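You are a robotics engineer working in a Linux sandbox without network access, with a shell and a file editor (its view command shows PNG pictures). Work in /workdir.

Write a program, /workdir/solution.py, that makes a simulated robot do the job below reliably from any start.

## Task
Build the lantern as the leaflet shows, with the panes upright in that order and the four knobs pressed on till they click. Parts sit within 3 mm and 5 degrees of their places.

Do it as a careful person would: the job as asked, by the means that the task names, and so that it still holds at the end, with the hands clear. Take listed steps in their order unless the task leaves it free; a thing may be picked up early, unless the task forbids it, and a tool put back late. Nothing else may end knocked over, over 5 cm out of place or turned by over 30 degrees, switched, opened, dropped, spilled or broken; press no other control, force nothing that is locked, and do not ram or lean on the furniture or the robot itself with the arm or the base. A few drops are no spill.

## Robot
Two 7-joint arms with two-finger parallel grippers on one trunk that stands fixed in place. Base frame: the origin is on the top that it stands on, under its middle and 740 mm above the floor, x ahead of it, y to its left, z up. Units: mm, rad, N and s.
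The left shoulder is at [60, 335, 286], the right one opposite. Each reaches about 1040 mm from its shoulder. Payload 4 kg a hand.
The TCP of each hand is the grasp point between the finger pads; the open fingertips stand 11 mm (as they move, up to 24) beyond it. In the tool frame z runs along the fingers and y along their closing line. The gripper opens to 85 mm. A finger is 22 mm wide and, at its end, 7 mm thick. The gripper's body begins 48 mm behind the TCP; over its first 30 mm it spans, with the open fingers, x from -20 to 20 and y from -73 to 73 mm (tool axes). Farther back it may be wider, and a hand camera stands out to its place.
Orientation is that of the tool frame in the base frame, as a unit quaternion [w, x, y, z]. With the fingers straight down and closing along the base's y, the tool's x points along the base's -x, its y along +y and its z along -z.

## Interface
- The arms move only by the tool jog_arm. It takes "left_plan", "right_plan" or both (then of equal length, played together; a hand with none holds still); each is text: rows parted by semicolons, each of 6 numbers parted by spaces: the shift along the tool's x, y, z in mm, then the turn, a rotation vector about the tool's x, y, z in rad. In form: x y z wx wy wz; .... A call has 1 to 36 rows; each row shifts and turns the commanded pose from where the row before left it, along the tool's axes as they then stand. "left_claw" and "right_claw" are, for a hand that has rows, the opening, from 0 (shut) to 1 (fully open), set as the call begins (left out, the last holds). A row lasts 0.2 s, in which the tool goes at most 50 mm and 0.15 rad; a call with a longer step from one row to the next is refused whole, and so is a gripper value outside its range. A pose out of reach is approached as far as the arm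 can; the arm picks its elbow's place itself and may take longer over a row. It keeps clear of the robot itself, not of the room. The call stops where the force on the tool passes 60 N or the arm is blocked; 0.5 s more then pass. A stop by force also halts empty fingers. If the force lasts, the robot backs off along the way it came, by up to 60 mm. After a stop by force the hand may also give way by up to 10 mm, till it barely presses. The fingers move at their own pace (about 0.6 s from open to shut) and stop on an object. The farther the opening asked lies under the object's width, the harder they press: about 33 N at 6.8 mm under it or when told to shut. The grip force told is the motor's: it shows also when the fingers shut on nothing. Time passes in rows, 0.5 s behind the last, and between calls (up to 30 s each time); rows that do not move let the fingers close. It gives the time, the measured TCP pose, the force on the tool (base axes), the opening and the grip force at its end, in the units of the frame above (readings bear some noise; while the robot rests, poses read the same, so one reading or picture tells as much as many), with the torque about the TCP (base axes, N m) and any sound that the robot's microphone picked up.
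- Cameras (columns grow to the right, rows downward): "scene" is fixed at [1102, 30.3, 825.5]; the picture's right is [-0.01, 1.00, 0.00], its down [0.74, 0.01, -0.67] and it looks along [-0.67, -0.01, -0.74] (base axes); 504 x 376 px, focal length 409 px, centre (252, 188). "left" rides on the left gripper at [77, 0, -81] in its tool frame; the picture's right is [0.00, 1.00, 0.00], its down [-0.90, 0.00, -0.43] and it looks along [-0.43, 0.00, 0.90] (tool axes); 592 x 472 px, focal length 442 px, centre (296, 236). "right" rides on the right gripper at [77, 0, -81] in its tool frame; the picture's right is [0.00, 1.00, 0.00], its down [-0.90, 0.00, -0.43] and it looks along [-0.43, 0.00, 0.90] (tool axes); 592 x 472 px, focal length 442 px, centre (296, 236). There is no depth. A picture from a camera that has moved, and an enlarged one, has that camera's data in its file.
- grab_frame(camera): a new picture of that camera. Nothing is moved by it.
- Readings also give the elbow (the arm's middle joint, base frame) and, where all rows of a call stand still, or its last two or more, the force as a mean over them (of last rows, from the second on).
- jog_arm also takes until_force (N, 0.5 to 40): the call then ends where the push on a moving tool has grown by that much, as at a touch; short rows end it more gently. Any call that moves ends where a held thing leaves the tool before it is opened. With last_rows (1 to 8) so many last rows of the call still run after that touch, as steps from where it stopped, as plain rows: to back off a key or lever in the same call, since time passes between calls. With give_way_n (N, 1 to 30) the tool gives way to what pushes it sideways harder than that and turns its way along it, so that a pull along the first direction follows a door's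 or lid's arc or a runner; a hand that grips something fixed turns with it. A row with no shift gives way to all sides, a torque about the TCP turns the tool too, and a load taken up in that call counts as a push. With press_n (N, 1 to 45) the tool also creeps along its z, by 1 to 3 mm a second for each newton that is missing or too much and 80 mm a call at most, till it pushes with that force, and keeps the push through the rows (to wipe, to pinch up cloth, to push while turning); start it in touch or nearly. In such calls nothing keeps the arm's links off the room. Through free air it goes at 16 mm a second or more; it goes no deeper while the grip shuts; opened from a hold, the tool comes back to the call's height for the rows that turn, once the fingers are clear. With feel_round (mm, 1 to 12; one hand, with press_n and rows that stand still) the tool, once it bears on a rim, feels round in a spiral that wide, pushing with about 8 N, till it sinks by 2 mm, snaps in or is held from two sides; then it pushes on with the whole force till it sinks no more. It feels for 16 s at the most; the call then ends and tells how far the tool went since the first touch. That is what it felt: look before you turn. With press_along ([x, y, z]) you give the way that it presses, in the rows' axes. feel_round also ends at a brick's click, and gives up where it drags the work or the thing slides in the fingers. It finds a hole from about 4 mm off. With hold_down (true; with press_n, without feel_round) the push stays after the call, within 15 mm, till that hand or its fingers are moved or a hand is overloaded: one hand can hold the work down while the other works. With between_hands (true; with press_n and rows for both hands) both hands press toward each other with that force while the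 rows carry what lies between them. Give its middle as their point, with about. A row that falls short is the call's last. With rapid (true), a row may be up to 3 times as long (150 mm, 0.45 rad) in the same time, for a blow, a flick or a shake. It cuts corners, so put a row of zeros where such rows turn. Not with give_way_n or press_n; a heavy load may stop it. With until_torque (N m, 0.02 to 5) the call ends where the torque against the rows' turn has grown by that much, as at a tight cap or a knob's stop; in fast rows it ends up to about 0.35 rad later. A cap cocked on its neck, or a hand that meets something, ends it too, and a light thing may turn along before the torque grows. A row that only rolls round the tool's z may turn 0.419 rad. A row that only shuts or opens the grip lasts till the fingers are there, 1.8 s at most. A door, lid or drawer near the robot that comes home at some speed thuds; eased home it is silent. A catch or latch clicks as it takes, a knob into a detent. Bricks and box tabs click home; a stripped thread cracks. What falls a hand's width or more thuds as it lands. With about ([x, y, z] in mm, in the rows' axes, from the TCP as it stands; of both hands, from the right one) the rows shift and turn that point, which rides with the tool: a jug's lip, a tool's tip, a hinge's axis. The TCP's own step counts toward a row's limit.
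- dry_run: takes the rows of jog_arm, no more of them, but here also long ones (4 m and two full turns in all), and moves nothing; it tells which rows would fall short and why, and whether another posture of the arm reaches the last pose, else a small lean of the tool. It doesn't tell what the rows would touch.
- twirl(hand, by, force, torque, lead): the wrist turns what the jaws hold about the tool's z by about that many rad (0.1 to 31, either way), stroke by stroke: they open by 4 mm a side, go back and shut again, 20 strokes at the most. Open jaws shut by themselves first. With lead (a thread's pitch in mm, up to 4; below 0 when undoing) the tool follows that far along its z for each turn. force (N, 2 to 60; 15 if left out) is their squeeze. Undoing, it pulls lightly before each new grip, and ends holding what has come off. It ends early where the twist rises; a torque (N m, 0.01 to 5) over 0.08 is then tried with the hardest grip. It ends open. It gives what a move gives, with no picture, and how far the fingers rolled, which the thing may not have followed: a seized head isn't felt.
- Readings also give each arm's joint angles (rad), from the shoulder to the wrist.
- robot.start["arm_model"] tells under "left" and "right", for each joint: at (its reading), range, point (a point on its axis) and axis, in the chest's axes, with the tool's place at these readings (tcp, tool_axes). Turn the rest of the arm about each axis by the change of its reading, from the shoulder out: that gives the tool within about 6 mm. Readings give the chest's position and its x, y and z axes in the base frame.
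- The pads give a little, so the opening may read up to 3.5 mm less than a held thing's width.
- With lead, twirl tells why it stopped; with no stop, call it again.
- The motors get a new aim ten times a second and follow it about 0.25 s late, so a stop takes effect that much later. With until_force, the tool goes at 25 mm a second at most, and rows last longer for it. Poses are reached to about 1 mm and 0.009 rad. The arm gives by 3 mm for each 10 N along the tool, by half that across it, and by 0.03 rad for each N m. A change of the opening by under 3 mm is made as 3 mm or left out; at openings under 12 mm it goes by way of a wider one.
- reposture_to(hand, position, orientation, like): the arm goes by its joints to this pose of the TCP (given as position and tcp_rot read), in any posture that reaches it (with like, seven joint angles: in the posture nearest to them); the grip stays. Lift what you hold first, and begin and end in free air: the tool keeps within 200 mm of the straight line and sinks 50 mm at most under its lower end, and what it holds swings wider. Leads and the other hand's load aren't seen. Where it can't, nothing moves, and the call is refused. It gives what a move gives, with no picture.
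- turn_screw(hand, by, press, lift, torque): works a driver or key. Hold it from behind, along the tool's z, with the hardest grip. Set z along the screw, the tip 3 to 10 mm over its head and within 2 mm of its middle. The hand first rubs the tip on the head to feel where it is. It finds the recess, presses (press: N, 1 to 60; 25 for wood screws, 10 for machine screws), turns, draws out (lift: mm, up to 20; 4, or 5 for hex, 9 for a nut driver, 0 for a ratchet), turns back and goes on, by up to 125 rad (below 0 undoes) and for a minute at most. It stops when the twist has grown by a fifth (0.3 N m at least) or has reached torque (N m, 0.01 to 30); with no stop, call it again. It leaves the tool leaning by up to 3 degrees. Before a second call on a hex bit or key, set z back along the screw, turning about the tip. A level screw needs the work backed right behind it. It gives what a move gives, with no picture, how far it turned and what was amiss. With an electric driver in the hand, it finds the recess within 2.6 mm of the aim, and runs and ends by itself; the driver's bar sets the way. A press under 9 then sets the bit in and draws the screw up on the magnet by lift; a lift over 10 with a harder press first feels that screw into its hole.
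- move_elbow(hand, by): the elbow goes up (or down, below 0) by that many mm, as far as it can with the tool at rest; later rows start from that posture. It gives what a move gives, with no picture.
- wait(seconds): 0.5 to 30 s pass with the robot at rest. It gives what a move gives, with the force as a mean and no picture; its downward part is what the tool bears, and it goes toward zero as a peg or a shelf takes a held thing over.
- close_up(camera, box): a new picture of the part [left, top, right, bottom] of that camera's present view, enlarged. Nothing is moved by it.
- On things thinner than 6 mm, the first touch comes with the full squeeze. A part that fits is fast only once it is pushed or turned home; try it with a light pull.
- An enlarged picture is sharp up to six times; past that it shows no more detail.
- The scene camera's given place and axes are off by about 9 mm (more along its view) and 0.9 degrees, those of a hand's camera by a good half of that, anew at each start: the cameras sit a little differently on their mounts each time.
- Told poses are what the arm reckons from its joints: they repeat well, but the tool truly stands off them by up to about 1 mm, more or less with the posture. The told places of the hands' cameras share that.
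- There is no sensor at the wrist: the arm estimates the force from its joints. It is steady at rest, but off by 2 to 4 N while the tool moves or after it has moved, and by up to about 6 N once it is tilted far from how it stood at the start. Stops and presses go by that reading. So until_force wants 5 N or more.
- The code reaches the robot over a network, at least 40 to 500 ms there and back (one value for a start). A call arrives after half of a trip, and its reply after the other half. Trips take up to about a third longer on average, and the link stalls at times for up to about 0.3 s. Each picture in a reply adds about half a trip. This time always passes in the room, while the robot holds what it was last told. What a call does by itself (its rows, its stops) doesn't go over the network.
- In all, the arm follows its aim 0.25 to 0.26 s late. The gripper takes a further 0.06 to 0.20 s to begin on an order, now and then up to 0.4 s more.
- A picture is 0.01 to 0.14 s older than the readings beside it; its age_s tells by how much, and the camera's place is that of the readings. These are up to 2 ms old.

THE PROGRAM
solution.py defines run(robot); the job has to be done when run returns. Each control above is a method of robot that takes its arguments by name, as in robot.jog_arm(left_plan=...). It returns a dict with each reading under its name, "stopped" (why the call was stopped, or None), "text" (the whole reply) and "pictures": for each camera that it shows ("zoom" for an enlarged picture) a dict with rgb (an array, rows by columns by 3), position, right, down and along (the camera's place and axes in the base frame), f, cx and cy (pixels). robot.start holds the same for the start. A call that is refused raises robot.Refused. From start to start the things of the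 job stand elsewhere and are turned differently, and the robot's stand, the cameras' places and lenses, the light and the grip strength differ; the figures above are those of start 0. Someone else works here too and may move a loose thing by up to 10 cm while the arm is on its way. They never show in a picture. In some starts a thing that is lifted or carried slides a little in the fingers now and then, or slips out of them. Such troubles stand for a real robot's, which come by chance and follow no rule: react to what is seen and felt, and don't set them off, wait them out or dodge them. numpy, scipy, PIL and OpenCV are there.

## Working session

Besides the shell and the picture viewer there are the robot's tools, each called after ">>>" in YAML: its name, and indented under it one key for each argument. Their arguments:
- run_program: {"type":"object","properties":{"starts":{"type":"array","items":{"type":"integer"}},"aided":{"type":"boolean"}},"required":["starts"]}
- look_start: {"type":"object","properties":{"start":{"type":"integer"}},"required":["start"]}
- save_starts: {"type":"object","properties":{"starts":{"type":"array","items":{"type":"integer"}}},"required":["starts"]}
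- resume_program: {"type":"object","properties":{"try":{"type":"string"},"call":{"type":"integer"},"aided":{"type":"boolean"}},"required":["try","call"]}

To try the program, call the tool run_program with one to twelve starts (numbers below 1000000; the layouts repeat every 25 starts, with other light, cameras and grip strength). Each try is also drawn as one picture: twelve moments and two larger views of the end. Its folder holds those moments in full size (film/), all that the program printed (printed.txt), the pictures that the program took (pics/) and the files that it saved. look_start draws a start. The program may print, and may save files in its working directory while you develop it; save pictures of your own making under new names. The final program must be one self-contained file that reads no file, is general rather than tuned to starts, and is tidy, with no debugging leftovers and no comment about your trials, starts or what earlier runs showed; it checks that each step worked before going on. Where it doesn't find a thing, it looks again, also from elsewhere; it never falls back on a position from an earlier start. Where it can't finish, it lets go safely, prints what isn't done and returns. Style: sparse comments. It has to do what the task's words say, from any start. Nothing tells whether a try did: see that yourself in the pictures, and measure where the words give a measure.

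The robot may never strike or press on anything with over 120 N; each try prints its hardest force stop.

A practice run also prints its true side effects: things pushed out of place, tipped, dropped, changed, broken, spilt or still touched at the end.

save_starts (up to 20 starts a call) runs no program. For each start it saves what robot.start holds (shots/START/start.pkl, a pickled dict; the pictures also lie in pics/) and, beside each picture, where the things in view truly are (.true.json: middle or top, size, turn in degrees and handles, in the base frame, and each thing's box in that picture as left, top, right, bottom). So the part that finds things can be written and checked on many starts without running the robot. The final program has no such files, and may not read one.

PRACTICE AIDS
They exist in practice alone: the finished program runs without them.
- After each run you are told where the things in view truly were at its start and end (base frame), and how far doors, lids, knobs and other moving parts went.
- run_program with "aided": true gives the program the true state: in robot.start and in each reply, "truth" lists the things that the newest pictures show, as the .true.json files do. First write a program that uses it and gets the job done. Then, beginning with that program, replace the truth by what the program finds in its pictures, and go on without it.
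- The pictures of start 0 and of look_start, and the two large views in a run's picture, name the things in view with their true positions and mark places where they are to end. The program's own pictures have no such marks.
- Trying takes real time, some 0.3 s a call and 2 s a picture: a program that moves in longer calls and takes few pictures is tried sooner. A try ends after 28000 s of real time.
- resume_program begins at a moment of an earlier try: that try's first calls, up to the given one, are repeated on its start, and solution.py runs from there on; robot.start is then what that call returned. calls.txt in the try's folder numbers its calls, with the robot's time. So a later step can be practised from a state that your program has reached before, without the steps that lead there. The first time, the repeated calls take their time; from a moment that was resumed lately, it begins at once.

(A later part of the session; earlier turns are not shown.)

```bash
cd /workdir && ls && wc -l src/*.py
```

```text
build.py
core.py
dev_data.py
dev_log.py
dev_run.py
ed.py
final14.py
lg.sh
lib0.py
meas.py
mont.py
old_geom.py
only_posts.txt
pics
pm.py
runs
seg.sh
shots
show.py
sim.py
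sims.sh
solution.py
src
src_bak1
src_bak10
src_bak11
src_bak12
src_bak13
src_bak14
src_bak2
src_bak3
src_bak4
src_bak5
src_bak6
src_bak7
src_bak8
src_bak9
st.py
start0
t.py
t1.py
t2.py
t229.py
t3.py
t4.py
t5.py
t6.py
t7.py
t8.py
talign.py
tf.py
tg.py
tgauge.py
th.py
ti.py
tj.py
tk.py
tl.py
tleaf0.py
tleaf1.py
tleaf2.py
tleaf3.py
tm.py
tp.py
tp2.py
tp3.py
tp4.py
tpocket.py
tq.py
tr.py
ts.py
tt.py
tv.py
tw.py
tw2.py
tw3.py
tw4.py
ty.py
v
   233 src/a_geom.py
   128 src/b_shapes.py
   382 src/c_vision.py
   373 src/d_arm.py
   388 src/e_bench.py
   153 src/f_plan.py
   521 src/g_build.py
  2178 total
```

```bash
cd /workdir && cat src/g_build.py
```

```text
# ---------------------------------------------------------------- building

PATIENCE = 3600.0  # s
SLENDER = [POST] + PANES
SLACK = 2.0  # how far over its rest a part may be let go
SLIDE = 38.0  # a pane that is held by its edges slides the rest of the way down its grooves
# The leans (degrees) at which a round part may be set down for a new grasp, each with the cost of the work then left.
LEANS = {TEALIGHT: {0: 5, 15: 6, 30: 8, 45: 11, 135: 24}, KNOB: {0: 5, 15: 9, 85: 24, 150: 34}}


def sink(shape):
    """How far the part goes down into or onto what holds it."""
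    return {TEALIGHT: RECESS, POST: TENON, FRAME: PIN - BODY, KNOB: PIN - BODY - FRAME_THICK}.get(shape, BODY)


def likeliest_hole(misses, sight):
    """Where a hole lies from where it was seen along the line of sight, given where a part has met its rim."""
    if not misses:
        return np.zeros(3)
    guesses = rng.normal(0, 0.55, (800, 3)) + np.outer(rng.normal(0, 1.4, 800), sight)
    weights = np.exp(-(guesses[:, 2] - np.clip(np.median(misses, axis=0)[2], -2, 2)) ** 2 / 2)
    for miss in misses:
        weights *= 1 - 0.85 * np.exp(-(norm(flat(guesses - miss), axis=1) / 0.7) ** 4)
    return flat(guesses[((norm(flat(guesses[:, None] - guesses), axis=2) < 0.6) @ weights).argmax()])


class Builder(Bench):
    def __init__(self, robot):
        super().__init__(robot)
        self.mishaps = (Trouble, robot.Refused, ValueError)  # the last from a fit with too little to go on
        self.grasp = None
        self.taken, self.failures = [], []  # poses of the tool with the present part
        self.spots, self.staging, self.spurned = [], [], []
        self.last_seen, self.searches = [], 0

    def mounted(self, shape, seat):
        """The part of the lantern that sits in this seat, or None."""
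        return next((t for t in self.built if t.shape is shape and norm(t.pose.p - (self.built[0].pose @ seat).p) < 15), None)

    def seats(self, shape):
        """The poses in which a part of this shape would be where it belongs."""
        base = self.built[0].pose
        pins = [post and post.pose @ (Z * BODY) for post in (self.mounted(POST, seat) for seat in POST_SEATS)]
        if shape is TEALIGHT:
            seats = [base @ TEALIGHT_SEAT]
        elif shape is POST:
            seats = [base @ seat for seat in POST_SEATS if not self.mounted(POST, seat)]
        elif shape is FRAME:
            seats = [Pose(np.mean(pins, axis=0), base.R)]
        elif shape is KNOB:
            seats = [Pose(pin + Z * FRAME_THICK, base.R) for pin, seat in zip(pins, KNOB_SEATS) if not self.mounted(KNOB, seat)]
        else:
            first = [k for k, seat in enumerate(PANE_SEATS) if self.mounted(PANES[0], seat)]
            sides = [(k + PANES.index(shape)) % 4 for k in first or range(4)]
            seats = [standing((pins[k] + pins[k - 3]) / 2 - Z * BODY, bearing(pins[k - 3] - pins[k])) for k in sides]
        return [seat @ same for seat in seats for same in symmetries(shape)]

    def seat_of(self, part):
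        """The seat that the part is in, or None; a knob need not be pressed home yet."""
        for seat in self.seats(part.shape):
            miss = part.centre - seat @ part.shape.centre
            twist = part.lean if part.shape in (TEALIGHT, KNOB) else twist_between(seat, part.pose)
            high, askew = (5.5, 10) if part.shape is KNOB else (2, 4.5)
            if norm(flat(miss)) < 2.2 and -4 < miss[2] < high and twist < askew * DEG:
                return seat
        return None

    def free_spots(self, part):
        """Places on the mat with room round them, the roomiest first."""
        grid = np.array([(x, y, 0.0) for x in range(200, 900, 20) for y in range(-500, 600, 20)])
        patch = np.vstack([ring(radius, 0)[::4, :3] for radius in (10, 30, 55)])
        grid = grid[coverage(grid[:, None] + patch, 'mat', [self.picture]) > 0.9]
        space = np.min([s.distance(grid + Z * height) for s in self.others(part) + self.trunk() for height in (10, 150)]
                       + [inset(grid, table_outline([self.picture])) - 15], axis=0)
        away = norm(grid - self.built[0].centre, axis=1)
        spots = []
        for k in np.argsort(0.15 * away - np.minimum(space, 90)):
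            if space[k] > 45 and all(norm(grid[k] - spot) > 70 for spot in spots):
                spots.append(grid[k])
        for_left_arm = [spot for spot in spots[3:] if spot[1] > 250 and part.shape in PANES]
        return spots[:3] + for_left_arm[:1]

    def stands(self, part):
        """The poses in which a post or a pane would stand in a free place of its board."""
        places, turns = (HOLES, QUARTERS) if part.shape is POST else (SLOTS * (part.shape in PANES), spins(2))
        poses = [self.boards[part.shape is POST].pose @ place @ spin for place in places for spin in turns]
        return [pose for pose in poses if self.vacant(pose.p + Z * 20 + np.outer(range(-4, 5), pose.y), part).all()]

    def stopovers(self, part, exact=True):
        """The poses in which the part may be laid on a free spot for a new grasp, each with the cost of the work then left."""
        shape, others = part.shape, self.others(part)
        leans = LEANS.get(shape, {0: 5})
        present = np.interp(part.lean / DEG, list(leans), list(leans.values()))
        if shape in SLENDER:
            sides = [tilted(90) @ q for q in (QUARTERS if shape is POST else QUARTERS[1::2])]
            rests = [(40, max(sides, key=lambda side: side.R[2] @ part.pose.R[2]))]
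        elif exact:
            rests = [(cost, tilted(angle)) for lean, cost in leans.items() for angle in {lean, -lean}]
        else:
            rests = [(present, Pose())]
        options = []
        for (cost, rest), (rank, spot), yaw in itertools.product(rests, enumerate(self.spots), spins(12)):
            R = yaw.R @ rest.R
            pose = Pose(spot - flat(R @ shape.centre) + Z * (SLACK + 2 * (shape in PANES) - (shape.hull @ R[2]).min()), R)
            if gaps(pose @ shape.corners + Z * 10, others).min() > 8:
                no_gain = 8 * len(self.taken) * (cost > present - 3)
                options.append((cost + no_gain + rank + 3 * pose.z @ unit(spot - self.arms[0].chain.foot), pose))
        return options

    def goals(self, part, grasp):
        """The part's seats and stands, with their costs."""
        lift = SLACK if part.shape is KNOB else SLIDE * by_edges(grasp)
        return ([(0, seat.shifted(Z * lift)) for seat in self.seats(part.shape) if grasp.exact]
                + [(8 if part.shape is POST else 12, pose) for pose in self.stands(part) if apart(pose, part.pose) > 20])

    def places(self, part, grasp):
        return priced(self.goals(part, grasp) + self.stopovers(part, grasp.exact) + self.staging * grasp.exact)

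    def choose(self, shape):
        """A loose part of this shape, freshly seen; one that has gone astray comes first."""
        def awkwardness(thing):
            away = norm(flat(thing.centre) - self.arms[0].chain.foot)
            return thing.lean * (-1 if shape is POST else 1) - away / 500 + self.spurned.count(thing) - 2 * self.by_lantern(thing)

        spares = [t for t in self.things if t.shape is shape and t not in self.built]
        part = None if self.last_seen else min(spares, key=awkwardness, default=None)
        if self.spurned.count(part) % 4 == 3:  # perhaps it only looks like one
            self.spurned.append(part)
            part = None
        if part:
            self.turn_to(part.centre)
            if not self.inspect(part):
                self.forget(part)
        if part not in self.things:
            part = self.search(shape)
        views = [view.without(part.solids) for view in self.views]
        for other in spares:
            if other is not part and other in self.things and norm(other.centre - part.centre) < 40 and filled(other, views) < 0.25:
                self.things.remove(other)
        if self.by_lantern(part):
            fit(self.built, self.views, level(1, 0.5, 0.5), 3, self.others(*self.built))
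        if shape in (KNOB, TEALIGHT) and self.by_easel(part):
            fit(self.easel, self.views + self.glance(part.centre), level(3, 1), 10, self.others(*self.easel))
        return part

    def search(self, shape):
        self.searches += 1
        if self.searches > 3:
            raise Trouble(f'no {shape.name} was found')
        if self.searches > 1:
            self.use(next(arm for arm in self.arms if arm is not self.arm))
        part = self.find(shape, near=self.last_seen)
        if part.centre[2] > 50 and self.by_lantern(part, 180):  # it may be mounted, on a lantern that was moved
            self.things.remove(part)
            self.relocate()
            if self.vacant(part.pose @ shape.inside).mean() < 0.4:
                raise Trouble(f'no loose {shape.name} was found')
            self.things.append(part)
        self.last_seen, self.searches = [], 0
        return part

    def forget(self, part):
        self.things.remove(part)
        self.last_seen = [part.centre] + [tool.p for tool in self.taken[-1:] if norm(flat(tool.p - part.centre)) > 120]

    def planner(self, part, solids=None):
        fixed = (self.others(part) if solids is None else solids) + self.trunk()
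        return Planner(part, {arm: fixed + idle.solids(self.berths[idle]) for arm, idle in zip(self.arms, self.arms[::-1])}, self.failures)

    def plan(self, part):
        """How to take the part. One that has tumbled may first be laid where it can best be stood up."""
        arms = [(0 if arm is self.arm else 2 if arm.calibrated else 5, arm) for arm in self.arms]
        planner, self.spots, self.staging = self.planner(part), self.free_spots(part), []
        stopovers = self.stopovers(part)
        upright = [(cost, pose) for cost, pose in stopovers if pose.z[2] > 0.9]
        lying = [pose for _, pose in stopovers if abs(pose.z[2]) < 0.1]
        if lying and part.lean > 20 * DEG:
            onward = planner.plan(arms, lambda grasp: priced(self.goals(part, grasp) + upright), stack(lying))
            self.staging = [(onward.cost + 6, onward.pose @ same) for same in symmetries(part.shape) if onward]
        return planner.plan(arms, lambda grasp: self.places(part, grasp))

    def shoves(self, part, table):
        """Each arm, pose of its fingers beside the base and shift that would push the lantern off the part; the best first."""
        def gain(way):
            before, after = np.minimum(distances(flat([part.centre, part.centre - way]) + Z * 10, base.solids), 60)
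            return (after - before) * (before > 0) - 0.05 * norm(way)

        base, walls = self.built[0], self.others(*self.built)
        rim = base.pose @ square(58, 4, 8)[:, :3]
        here = self.planner(part, walls + base.solids + [s.grown(4) for s in solids_of(self.built[1:])])
        ways = [(base.pose @ quarter).x * far for quarter in QUARTERS for far in (30, 60, 90, 120)]
        for way in sorted(ways, key=gain, reverse=True):
            if gain(way) > 5 and slides(rim, way, walls + self.trunk(), table, 10):
                points = [(off + height / 2, base.pose.p - unit(way) * (56 + off) + Z * height)
                          for off in (8.5, 10.5, 13) for height in (7, 9.5, 12)]
                for arm, tool in here.strokes(self.arms, points, way, self.planner(part, walls)):
                    yield arm, tool, way

    def touch_down(self, arm, tool, beyond):
        self.failures.append(tool)
        self.use(arm)
        self.go(tool.shifted(Z * 30), 0)
        return arm.glide(arm.aiming(tool.shifted(-Z * beyond)), 2, 0, until_force=6)

    def make_room(self, part):
        """Pushes the lantern away from a part that no hand can take, or else draws the part into the open."""
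        table = table_outline([self.picture])
        shove = next(self.shoves(part, table), None)
        stroke = shove or next(self.planner(part).drags(self.arms, table), None)
        if stroke is None:
            return
        arm, tool, way = stroke
        if not shove:
            self.touch_down(arm, tool, 8)
            arm.push_down(6, arm.way(arm.aim.shifted(way), 3))
        elif not self.touch_down(arm, tool, 0):
            arm.glide(arm.aim.shifted(way), 4, until_force=15)
            displace(self.built, Pose(flat(arm.tool.p - tool.p)))
            arm.glide(arm.aim.shifted(-5 * unit(way)), 4, 0)
        arm.glide(arm.aim.shifted(Z * 30), 8)
        if shove or self.by_lantern(part, 180):
            self.relocate()

    def take(self, part):
        name, seen, plan = part.shape.name, part.pose, self.plan(part)
        if plan is None:
            self.spurned.append(part)
            self.make_room(part)
            raise Trouble(f'the {name} lies where no hand can take it')
        _, arm, grasp, pose, opening = plan
        goal = pose @ grasp.hand
        self.failures.append(goal)
        self.use(arm)
        self.go(goal.shifted(-STANDOFF * goal.z), opening)
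        if fit([part], [arm.look(part.corners)], level(1.2, 0.5), 3.5, self.others(part)) < 0.4:
            self.failures.pop()
            self.spurned.append(part)
            raise Trouble(f'the {name} is no longer where it was seen')
        goal = part.pose @ seen.inv() @ goal
        arm.glide(arm.aiming(goal.shifted(-(STANDOFF - 12) * goal.z)), 6)
        if not arm.allows([arm.aiming(goal)]) or (arm.glide(arm.aiming(goal), 4, until_force=8) and apart(arm.tool, goal) > 3):
            raise Trouble(f'the fingers did not get round the {name}')
        if by_edges(grasp):
            growth = (fingertip(grasp.width) - fingertip(opening)) * goal.z  # the fingers lengthen as they shut
            arm.glide(arm.aiming(goal.shifted(growth - Z * 4)), 0.8, until_force=6)
            arm.glide(arm.aim.shifted(-0.7 * growth), 2)
        arm.close_on(grasp.width, gently=part.shape is TEALIGHT)
        if arm.squeeze < 0.8 or not (-3.5 < arm.width - grasp.width < 2 if grasp.exact else arm.width > 15):
            arm.set_width(opening)
            raise Trouble(f'the fingers did not close well on the {name}')
        slide = (goal.p - arm.tool.p) @ goal.R * (1, 0, 1)
        arm.hold(part, grasp.hand.inv().shifted(slide))
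        self.grasp = grasp._replace(hand=arm.grip.inv()) if by_edges(grasp) else grasp
        self.taken.append(goal)
        if not arm.retreat(Z, -goal.z):
            arm.release(opening)
            raise Trouble(f'the {name} is stuck')
        self.failures.pop()

    def watch(self, part, ground):
        """Views of the part and of what it goes into, from the hand and from the front."""
        arm, others = self.arm, self.others(*ground)
        points = np.vstack([part.centre, *(t.corners for t in ground or [part])])
        near = arm.look(points)
        if not ground:
            return [near]
        far = self.overview(np.vstack([points, part.corners]), 6)
        trial = copies(ground)
        fit(trial, [near], level(2, 1, 0.1), 6, others)
        if fit(trial, [near], level(0.5, 0.3, 0.3), 1.5, others) > 0.4:
            for thing, fitted in zip(ground, trial):
                thing.pose = fitted.pose
        elif fit(copies(ground), [far], level(1, 0.3, 0.5), 3, others) < 0.58:
            self.back_off()
            if ground is self.built:
                self.relocate()
            raise Trouble(f'the {ground[0].shape.name} was not where it had been seen')
        if not align(far, ground, 0, 0.1, others):
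            return [near]
        fit(ground, [near, far], level(0.3, 0.5, 0.1), 1.5, others)
        return [near, far]

    def gauge(self, views):
        """Measures how the held part sits in the fingers."""
        def measured(guess, doubt, penalty):
            trial = [Thing(part.shape, guess)]
            if doubt:
                fit(trial, views, firm * np.c_[[4 * doubt, 1, 5 * doubt, 1, 6 * doubt, 1]], 8 * doubt, others, pivot)
            fit(trial, views, firm, 2.5, others, pivot)
            return fit(trial, views, firm / 2, 1.2, others, pivot) - penalty, trial[0].pose

        arm = self.arm
        part, others, axes, pivot = arm.load, self.others(arm.load), arm.tool.R.T, arm.tool @ (Z * 12)
        firm = freedom(axes * [[0.7], [0.4], [0.7]], axes * 0.6 * DEG)
        results = [measured(part.pose, doubt, 0.015 * doubt) for doubt in (0, 1, 2.5)]
        if max(share for share, _ in results) < 0.66:  # it may have slid far between the pads
            slides = rng.normal(0, 1, (2500, 3)) @ freedom(axes[::2] * 14, axes[1:2] * 4 * DEG)
            guesses = stack([Pose(pivot).twisted(slide) for slide in slides]) @ part.pose.shifted(-pivot)
            results += [measured(guesses[k], 0.7, 0.06) for k in np.argsort(-likeness(part.shape, guesses, views))[:120:4]]
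        share, pose = max(results, key=lambda result: result[0])
        if share < 0.35:
            raise Trouble(f'the {part.shape.name} is not seen in the fingers') if arm.squeeze > 0.8 else arm.loss()
        off, sight = arm.tool @ self.grasp.hand.inv().p - pose.p, unit(pose.p - views[0].pose.p)
        if part.shape is KNOB and norm(np.cross(off, sight)) < 1.5:  # too small for its distance to be seen well
            pose = pose.shifted(sight * np.clip(0.65 * off @ sight, -2, 2))
        arm.hold(part, arm.tool.inv() @ pose)
        hand = arm.grip.inv()
        if apart(hand, self.grasp.hand) > 9:
            self.grasp = self.grasp._replace(hand=hand)
        return share

    def put(self, part):
        """Brings the held part to its seat if the grasp allows, else to a stopover. Tells whether it sits in its seat."""
        arm, shape, grasp = self.arm, part.shape, self.grasp
        _, target, opening = self.planner(part).cheapest(arm, grasp, *self.places(part, grasp))
        if target is None:
            self.set_down()
            raise Trouble(f'there is no place for the {shape.name}')
        mounting, racking = (any(norm(flat(target.p - pose.p)) < 1 for pose in poses)
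                             for poses in (self.seats(shape), self.stands(part)))
        ground = self.built if mounting else [self.boards[shape is POST]] if racking else []
        top = max([t.corners[:, 2].max() for t in ground], default=0)
        goal = target @ grasp.hand
        self.failures.append(goal)
        self.go(goal.shifted(Z * (top + 28 - (target @ shape.hull)[:, 2].min())))
        if not arm.allows([goal, goal.shifted(-STANDOFF * goal.z)]):
            raise Trouble(f'the {arm.name} arm does not reach the place for the {shape.name}')
        self.insert(part, target, ground)
        arm.release(opening)
        arm.glide(arm.aim.shifted(-STANDOFF * arm.aim.z), 10, 2)
        if not mounting:
            return False
        part.pose = part.pose.shifted(-Z * SLIDE * by_edges(grasp))
        views = self.watch(part, ground)
        fit([part], views, loose(0.8, 0.7), 3, self.others(part))
        return fit([part], views, loose(0.4, 0.5), 1.5, self.others(part)) > 0.4 and self.sits(part, views)

    def sits(self, part, views):
        """Whether the part is in a seat, a post also with its grooves seen to face inward."""
        def marks(views):
            return [grooved(Thing(POST, part.pose @ quarter), views, self.others(part)) for quarter in QUARTERS]

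        if part.shape is POST and self.seat_of(part):
            if np.diff(sorted(marks(views)))[-1] < 0.1:
                views = views + self.views_of(part, 3)
            part.pose = part.pose @ QUARTERS[np.argmax(marks(views) + np.array([0.05, 0, 0, 0]))]
        return self.seat_of(part) is not None

    def insert(self, part, target, ground):
        """Guides the held part by sight and touch into its place in the ground, or with no ground onto the mat."""
        grasp, misses = self.grasp, []
        if ground is self.built:
            depth = sink(part.shape) - SLIDE * by_edges(grasp)
        else:
            depth = ground[0].corners[:, 2].max() - (target @ part.shape.hull)[:, 2].min() if ground else 0
        for _ in range(14):
            anchor = ground[0].pose if ground else Pose()
            views = self.watch(part, ground)
            if grasp.exact:
                self.gauge(views)
            if self.grasp is not grasp:
                raise Trouble(f'the {part.shape.name} has shifted in the fingers')
            if ground:
                target = ground[0].pose @ anchor.inv() @ target
            if ground is self.built:
                if part.shape in PANES + [FRAME]:
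                    self.follow_posts(views)
                target = min(self.seats(part.shape), key=lambda seat: apart(seat, target)).shifted(Z * SLIDE * by_edges(grasp))
            hole = target.shifted(likeliest_hole(misses, unit(part.pose.p - views[0].pose.p)))
            if self.line_up(part, hole, depth, 3 if misses else 1.5) or not ground:
                short = self.lower(part, hole, depth)
                if short is None:
                    return
                misses.append(hole.p - target.p + Z * (short - depth))
        raise Trouble(f'the {part.shape.name} does not go in')

    def follow_posts(self, views):
        """Until the frame is on, the posts have a little play."""
        for post in (t for t in self.built if t.shape is POST):
            trial = copies([post])
            twists = freedom([X * 0.3, Y * 0.3], np.diag([0.2, 0.2, 1]) * DEG)
            if fit(trial, views, twists, 1.5, self.others(post), post.pose.p) > 0.5:
                post.pose = trial[0].pose

    def line_up(self, part, target, depth, tolerance):
        """Brings the part just over its place. Tells whether it was nearly there already."""
        arm = self.arm
        over = target.shifted(Z * (depth + 5))
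        twist = swing(part.pose.z, target.z) if part.shape in (TEALIGHT, KNOB) else target.R @ part.pose.R.T
        askew = norm(rotvec(twist)) > (0.5 if part.shape in PANES else 1.0) * DEG
        if not askew and norm(flat(over.p - part.pose.p)) < tolerance and abs(over.p - part.pose.p)[2] < 3:
            return True
        goal = arm.aiming(Pose(over.p, twist @ part.pose.R if askew else part.pose.R) @ arm.grip.inv())
        above = goal.shifted(Z * max(arm.aim.p[2] - goal.p[2], 3))
        if arm.jog(arm.way(above, 4) + arm.way(goal, 4, above) + [goal] * 2, until_force=8):
            arm.glide(arm.aim.shifted(Z * 10), 4, 2)
        return False

    def lower(self, part, target, depth):
        """Lowers the part till it bears. If that is short of its place, lifts it again and gives how far short."""
        arm = self.arm
        goal = arm.aiming(arm.tool.shifted(target.p - part.pose.p))
        heights = np.r_[depth + 7, np.arange(depth + 7, depth - 5, -1.3), np.arange(depth - 5, 7, -9), np.arange(min(7, depth - 5), -4, -1)]
        arm.jog([goal.shifted(Z * height) for height in heights if height > -3.5], until_force=13 if depth and part.shape is POST else 7)
        if part.shape is POST and 4 < part.pose.p[2] - target.p[2] < depth - 0.5:  # caught on the hole's chamfer
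            arm.push_down(12, feel_round=2)
        short = part.pose.p[2] - target.p[2]
        if short < (6.5 if not depth else 5 if part.shape is KNOB else min(depth - 1.8, 4)):
            return None
        arm.glide(arm.aim.shifted(Z * (depth + 6 - min(short, depth))), 4, 2)
        return short

    def press(self, knob):
        """Presses a knob down its pin with the shut fingertips, till it clicks."""
        self.turn_to(knob.centre)
        arm = self.arm

        def touching(R, gap):
            return Pose(knob.pose @ (Z * KNOB_HEIGHT) - R @ Z * fingertip(0) + Z * gap, R)

        reach, angle = arm.chain.polar(knob.pose)[:2]
        turns = [arm.chain.from_polar([reach, angle, 0, 0, -lean * DEG, 0]).R for lean in (0, 10, 20, 30)]
        R = next((R for R in turns if self.can_stand(touching(R, 30))), turns[-1])
        self.go(touching(R, 30), 0)
        self.watch(knob, self.built)
        if not arm.glide(arm.aiming(touching(R, -12)), 2.5, until_force=7):
            raise Trouble('a knob was not felt on its pin')
        for force in (25, 35, 45):
            arm.push_down(force)
            if self.all_clicked():
                break
        arm.glide(arm.aim.shifted(Z * 50), 10, 2)
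        knob.pose = standing(flat(knob.pose.p) + Z * (self.built[0].pose @ KNOB_SEATS[0]).p[2])
        trial = copies([knob])
        share = fit(trial, self.watch(knob, self.built), loose(1, 1), 3, self.others(knob))
        if not self.all_clicked() and (share < 0.5 or trial[0].centre[2] > knob.centre[2] + 1):
            raise Trouble('a knob does not click')

    def all_clicked(self):
        return sum(arm.clicks for arm in self.arms) >= sum(t.shape is KNOB for t in self.built)

    def set_down(self):
        """Lays what the hand holds on a free spot of the mat, however it is held."""
        arm = self.arm
        tools = (Pose(spot + Z * 170, self.vantage(spot, 0, spin, lean).R)
                 for lean in (0, -25) for spin in (0, 90, -90) for spot in self.spots)
        if not any(self.can_stand(tool) and self.travel(tool) for tool in tools):
            raise Trouble(f'there is no room to lay the {arm.load.shape.name} down')
        arm.glide(arm.aim.shifted(Z * (20 - arm.aim.p[2])), 5, 0, until_force=7)
        arm.release(arm.width + 15)

    def back_off(self):
        arm = self.arm
        if arm.dropped:
            self.forget(arm.dropped)
            arm.dropped = None
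        for _ in range(5):
            ways = (Z, -arm.tool.z) if arm.load else (-arm.tool.z, Z)
            if clearance(arm.bulk(), arm.tool, self.others(arm.load)) > 15 or not arm.retreat(*ways):
                break

    def persist(self, step, tries):
        for _ in range(tries):
            try:
                self.back_off()
                return step()
            except self.mishaps as mishap:
                why = str(mishap)
        raise Trouble(why)

    def mount(self, shape):
        def attempt():
            if self.arm.reply['t'] > PATIENCE:
                raise Trouble('the time is up')
            part = self.arm.load
            if part is None:
                self.straighten(1.4)
                part = self.choose(shape)
                if self.sits(part, self.views):
                    return part
                self.take(part)
            if not self.put(part):
                raise Trouble(f'the {shape.name} does not sit in its place')
            return part

        self.taken, self.failures = [], []
        part = self.persist(attempt, 16)
        if shape in (TEALIGHT, POST):
            part.pose = self.seat_of(part)
        self.built.append(part)

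    def build(self):
        for shape in STEPS[len(self.built) - 1:]:
            self.mount(shape)
            for knob in [t for t in self.built[::-1] if t.shape is KNOB]:
                if not self.all_clicked():
                    self.persist(lambda: self.press(knob), 3)

    def leave(self):
        if self.arm.load:
            self.set_down()
            self.back_off()
        self.go(self.berths[self.arm])


def run(robot):
    builder = Builder(robot)
    try:
        builder.unfold()
        builder.persist(builder.survey, 4)
        builder.build()
        print('The lantern is built.')
    except builder.mishaps as mishap:
        left = [shape.name for shape in STEPS[max(len(builder.built) - 1, 0):]]
        print(f'Not done: {mishap}. Still to be mounted: {", ".join(left) or "nothing"}.')
    try:
        builder.persist(builder.leave, 3)
    except Trouble as trouble:
        print(f'The arm was not parked: {trouble}.')
```

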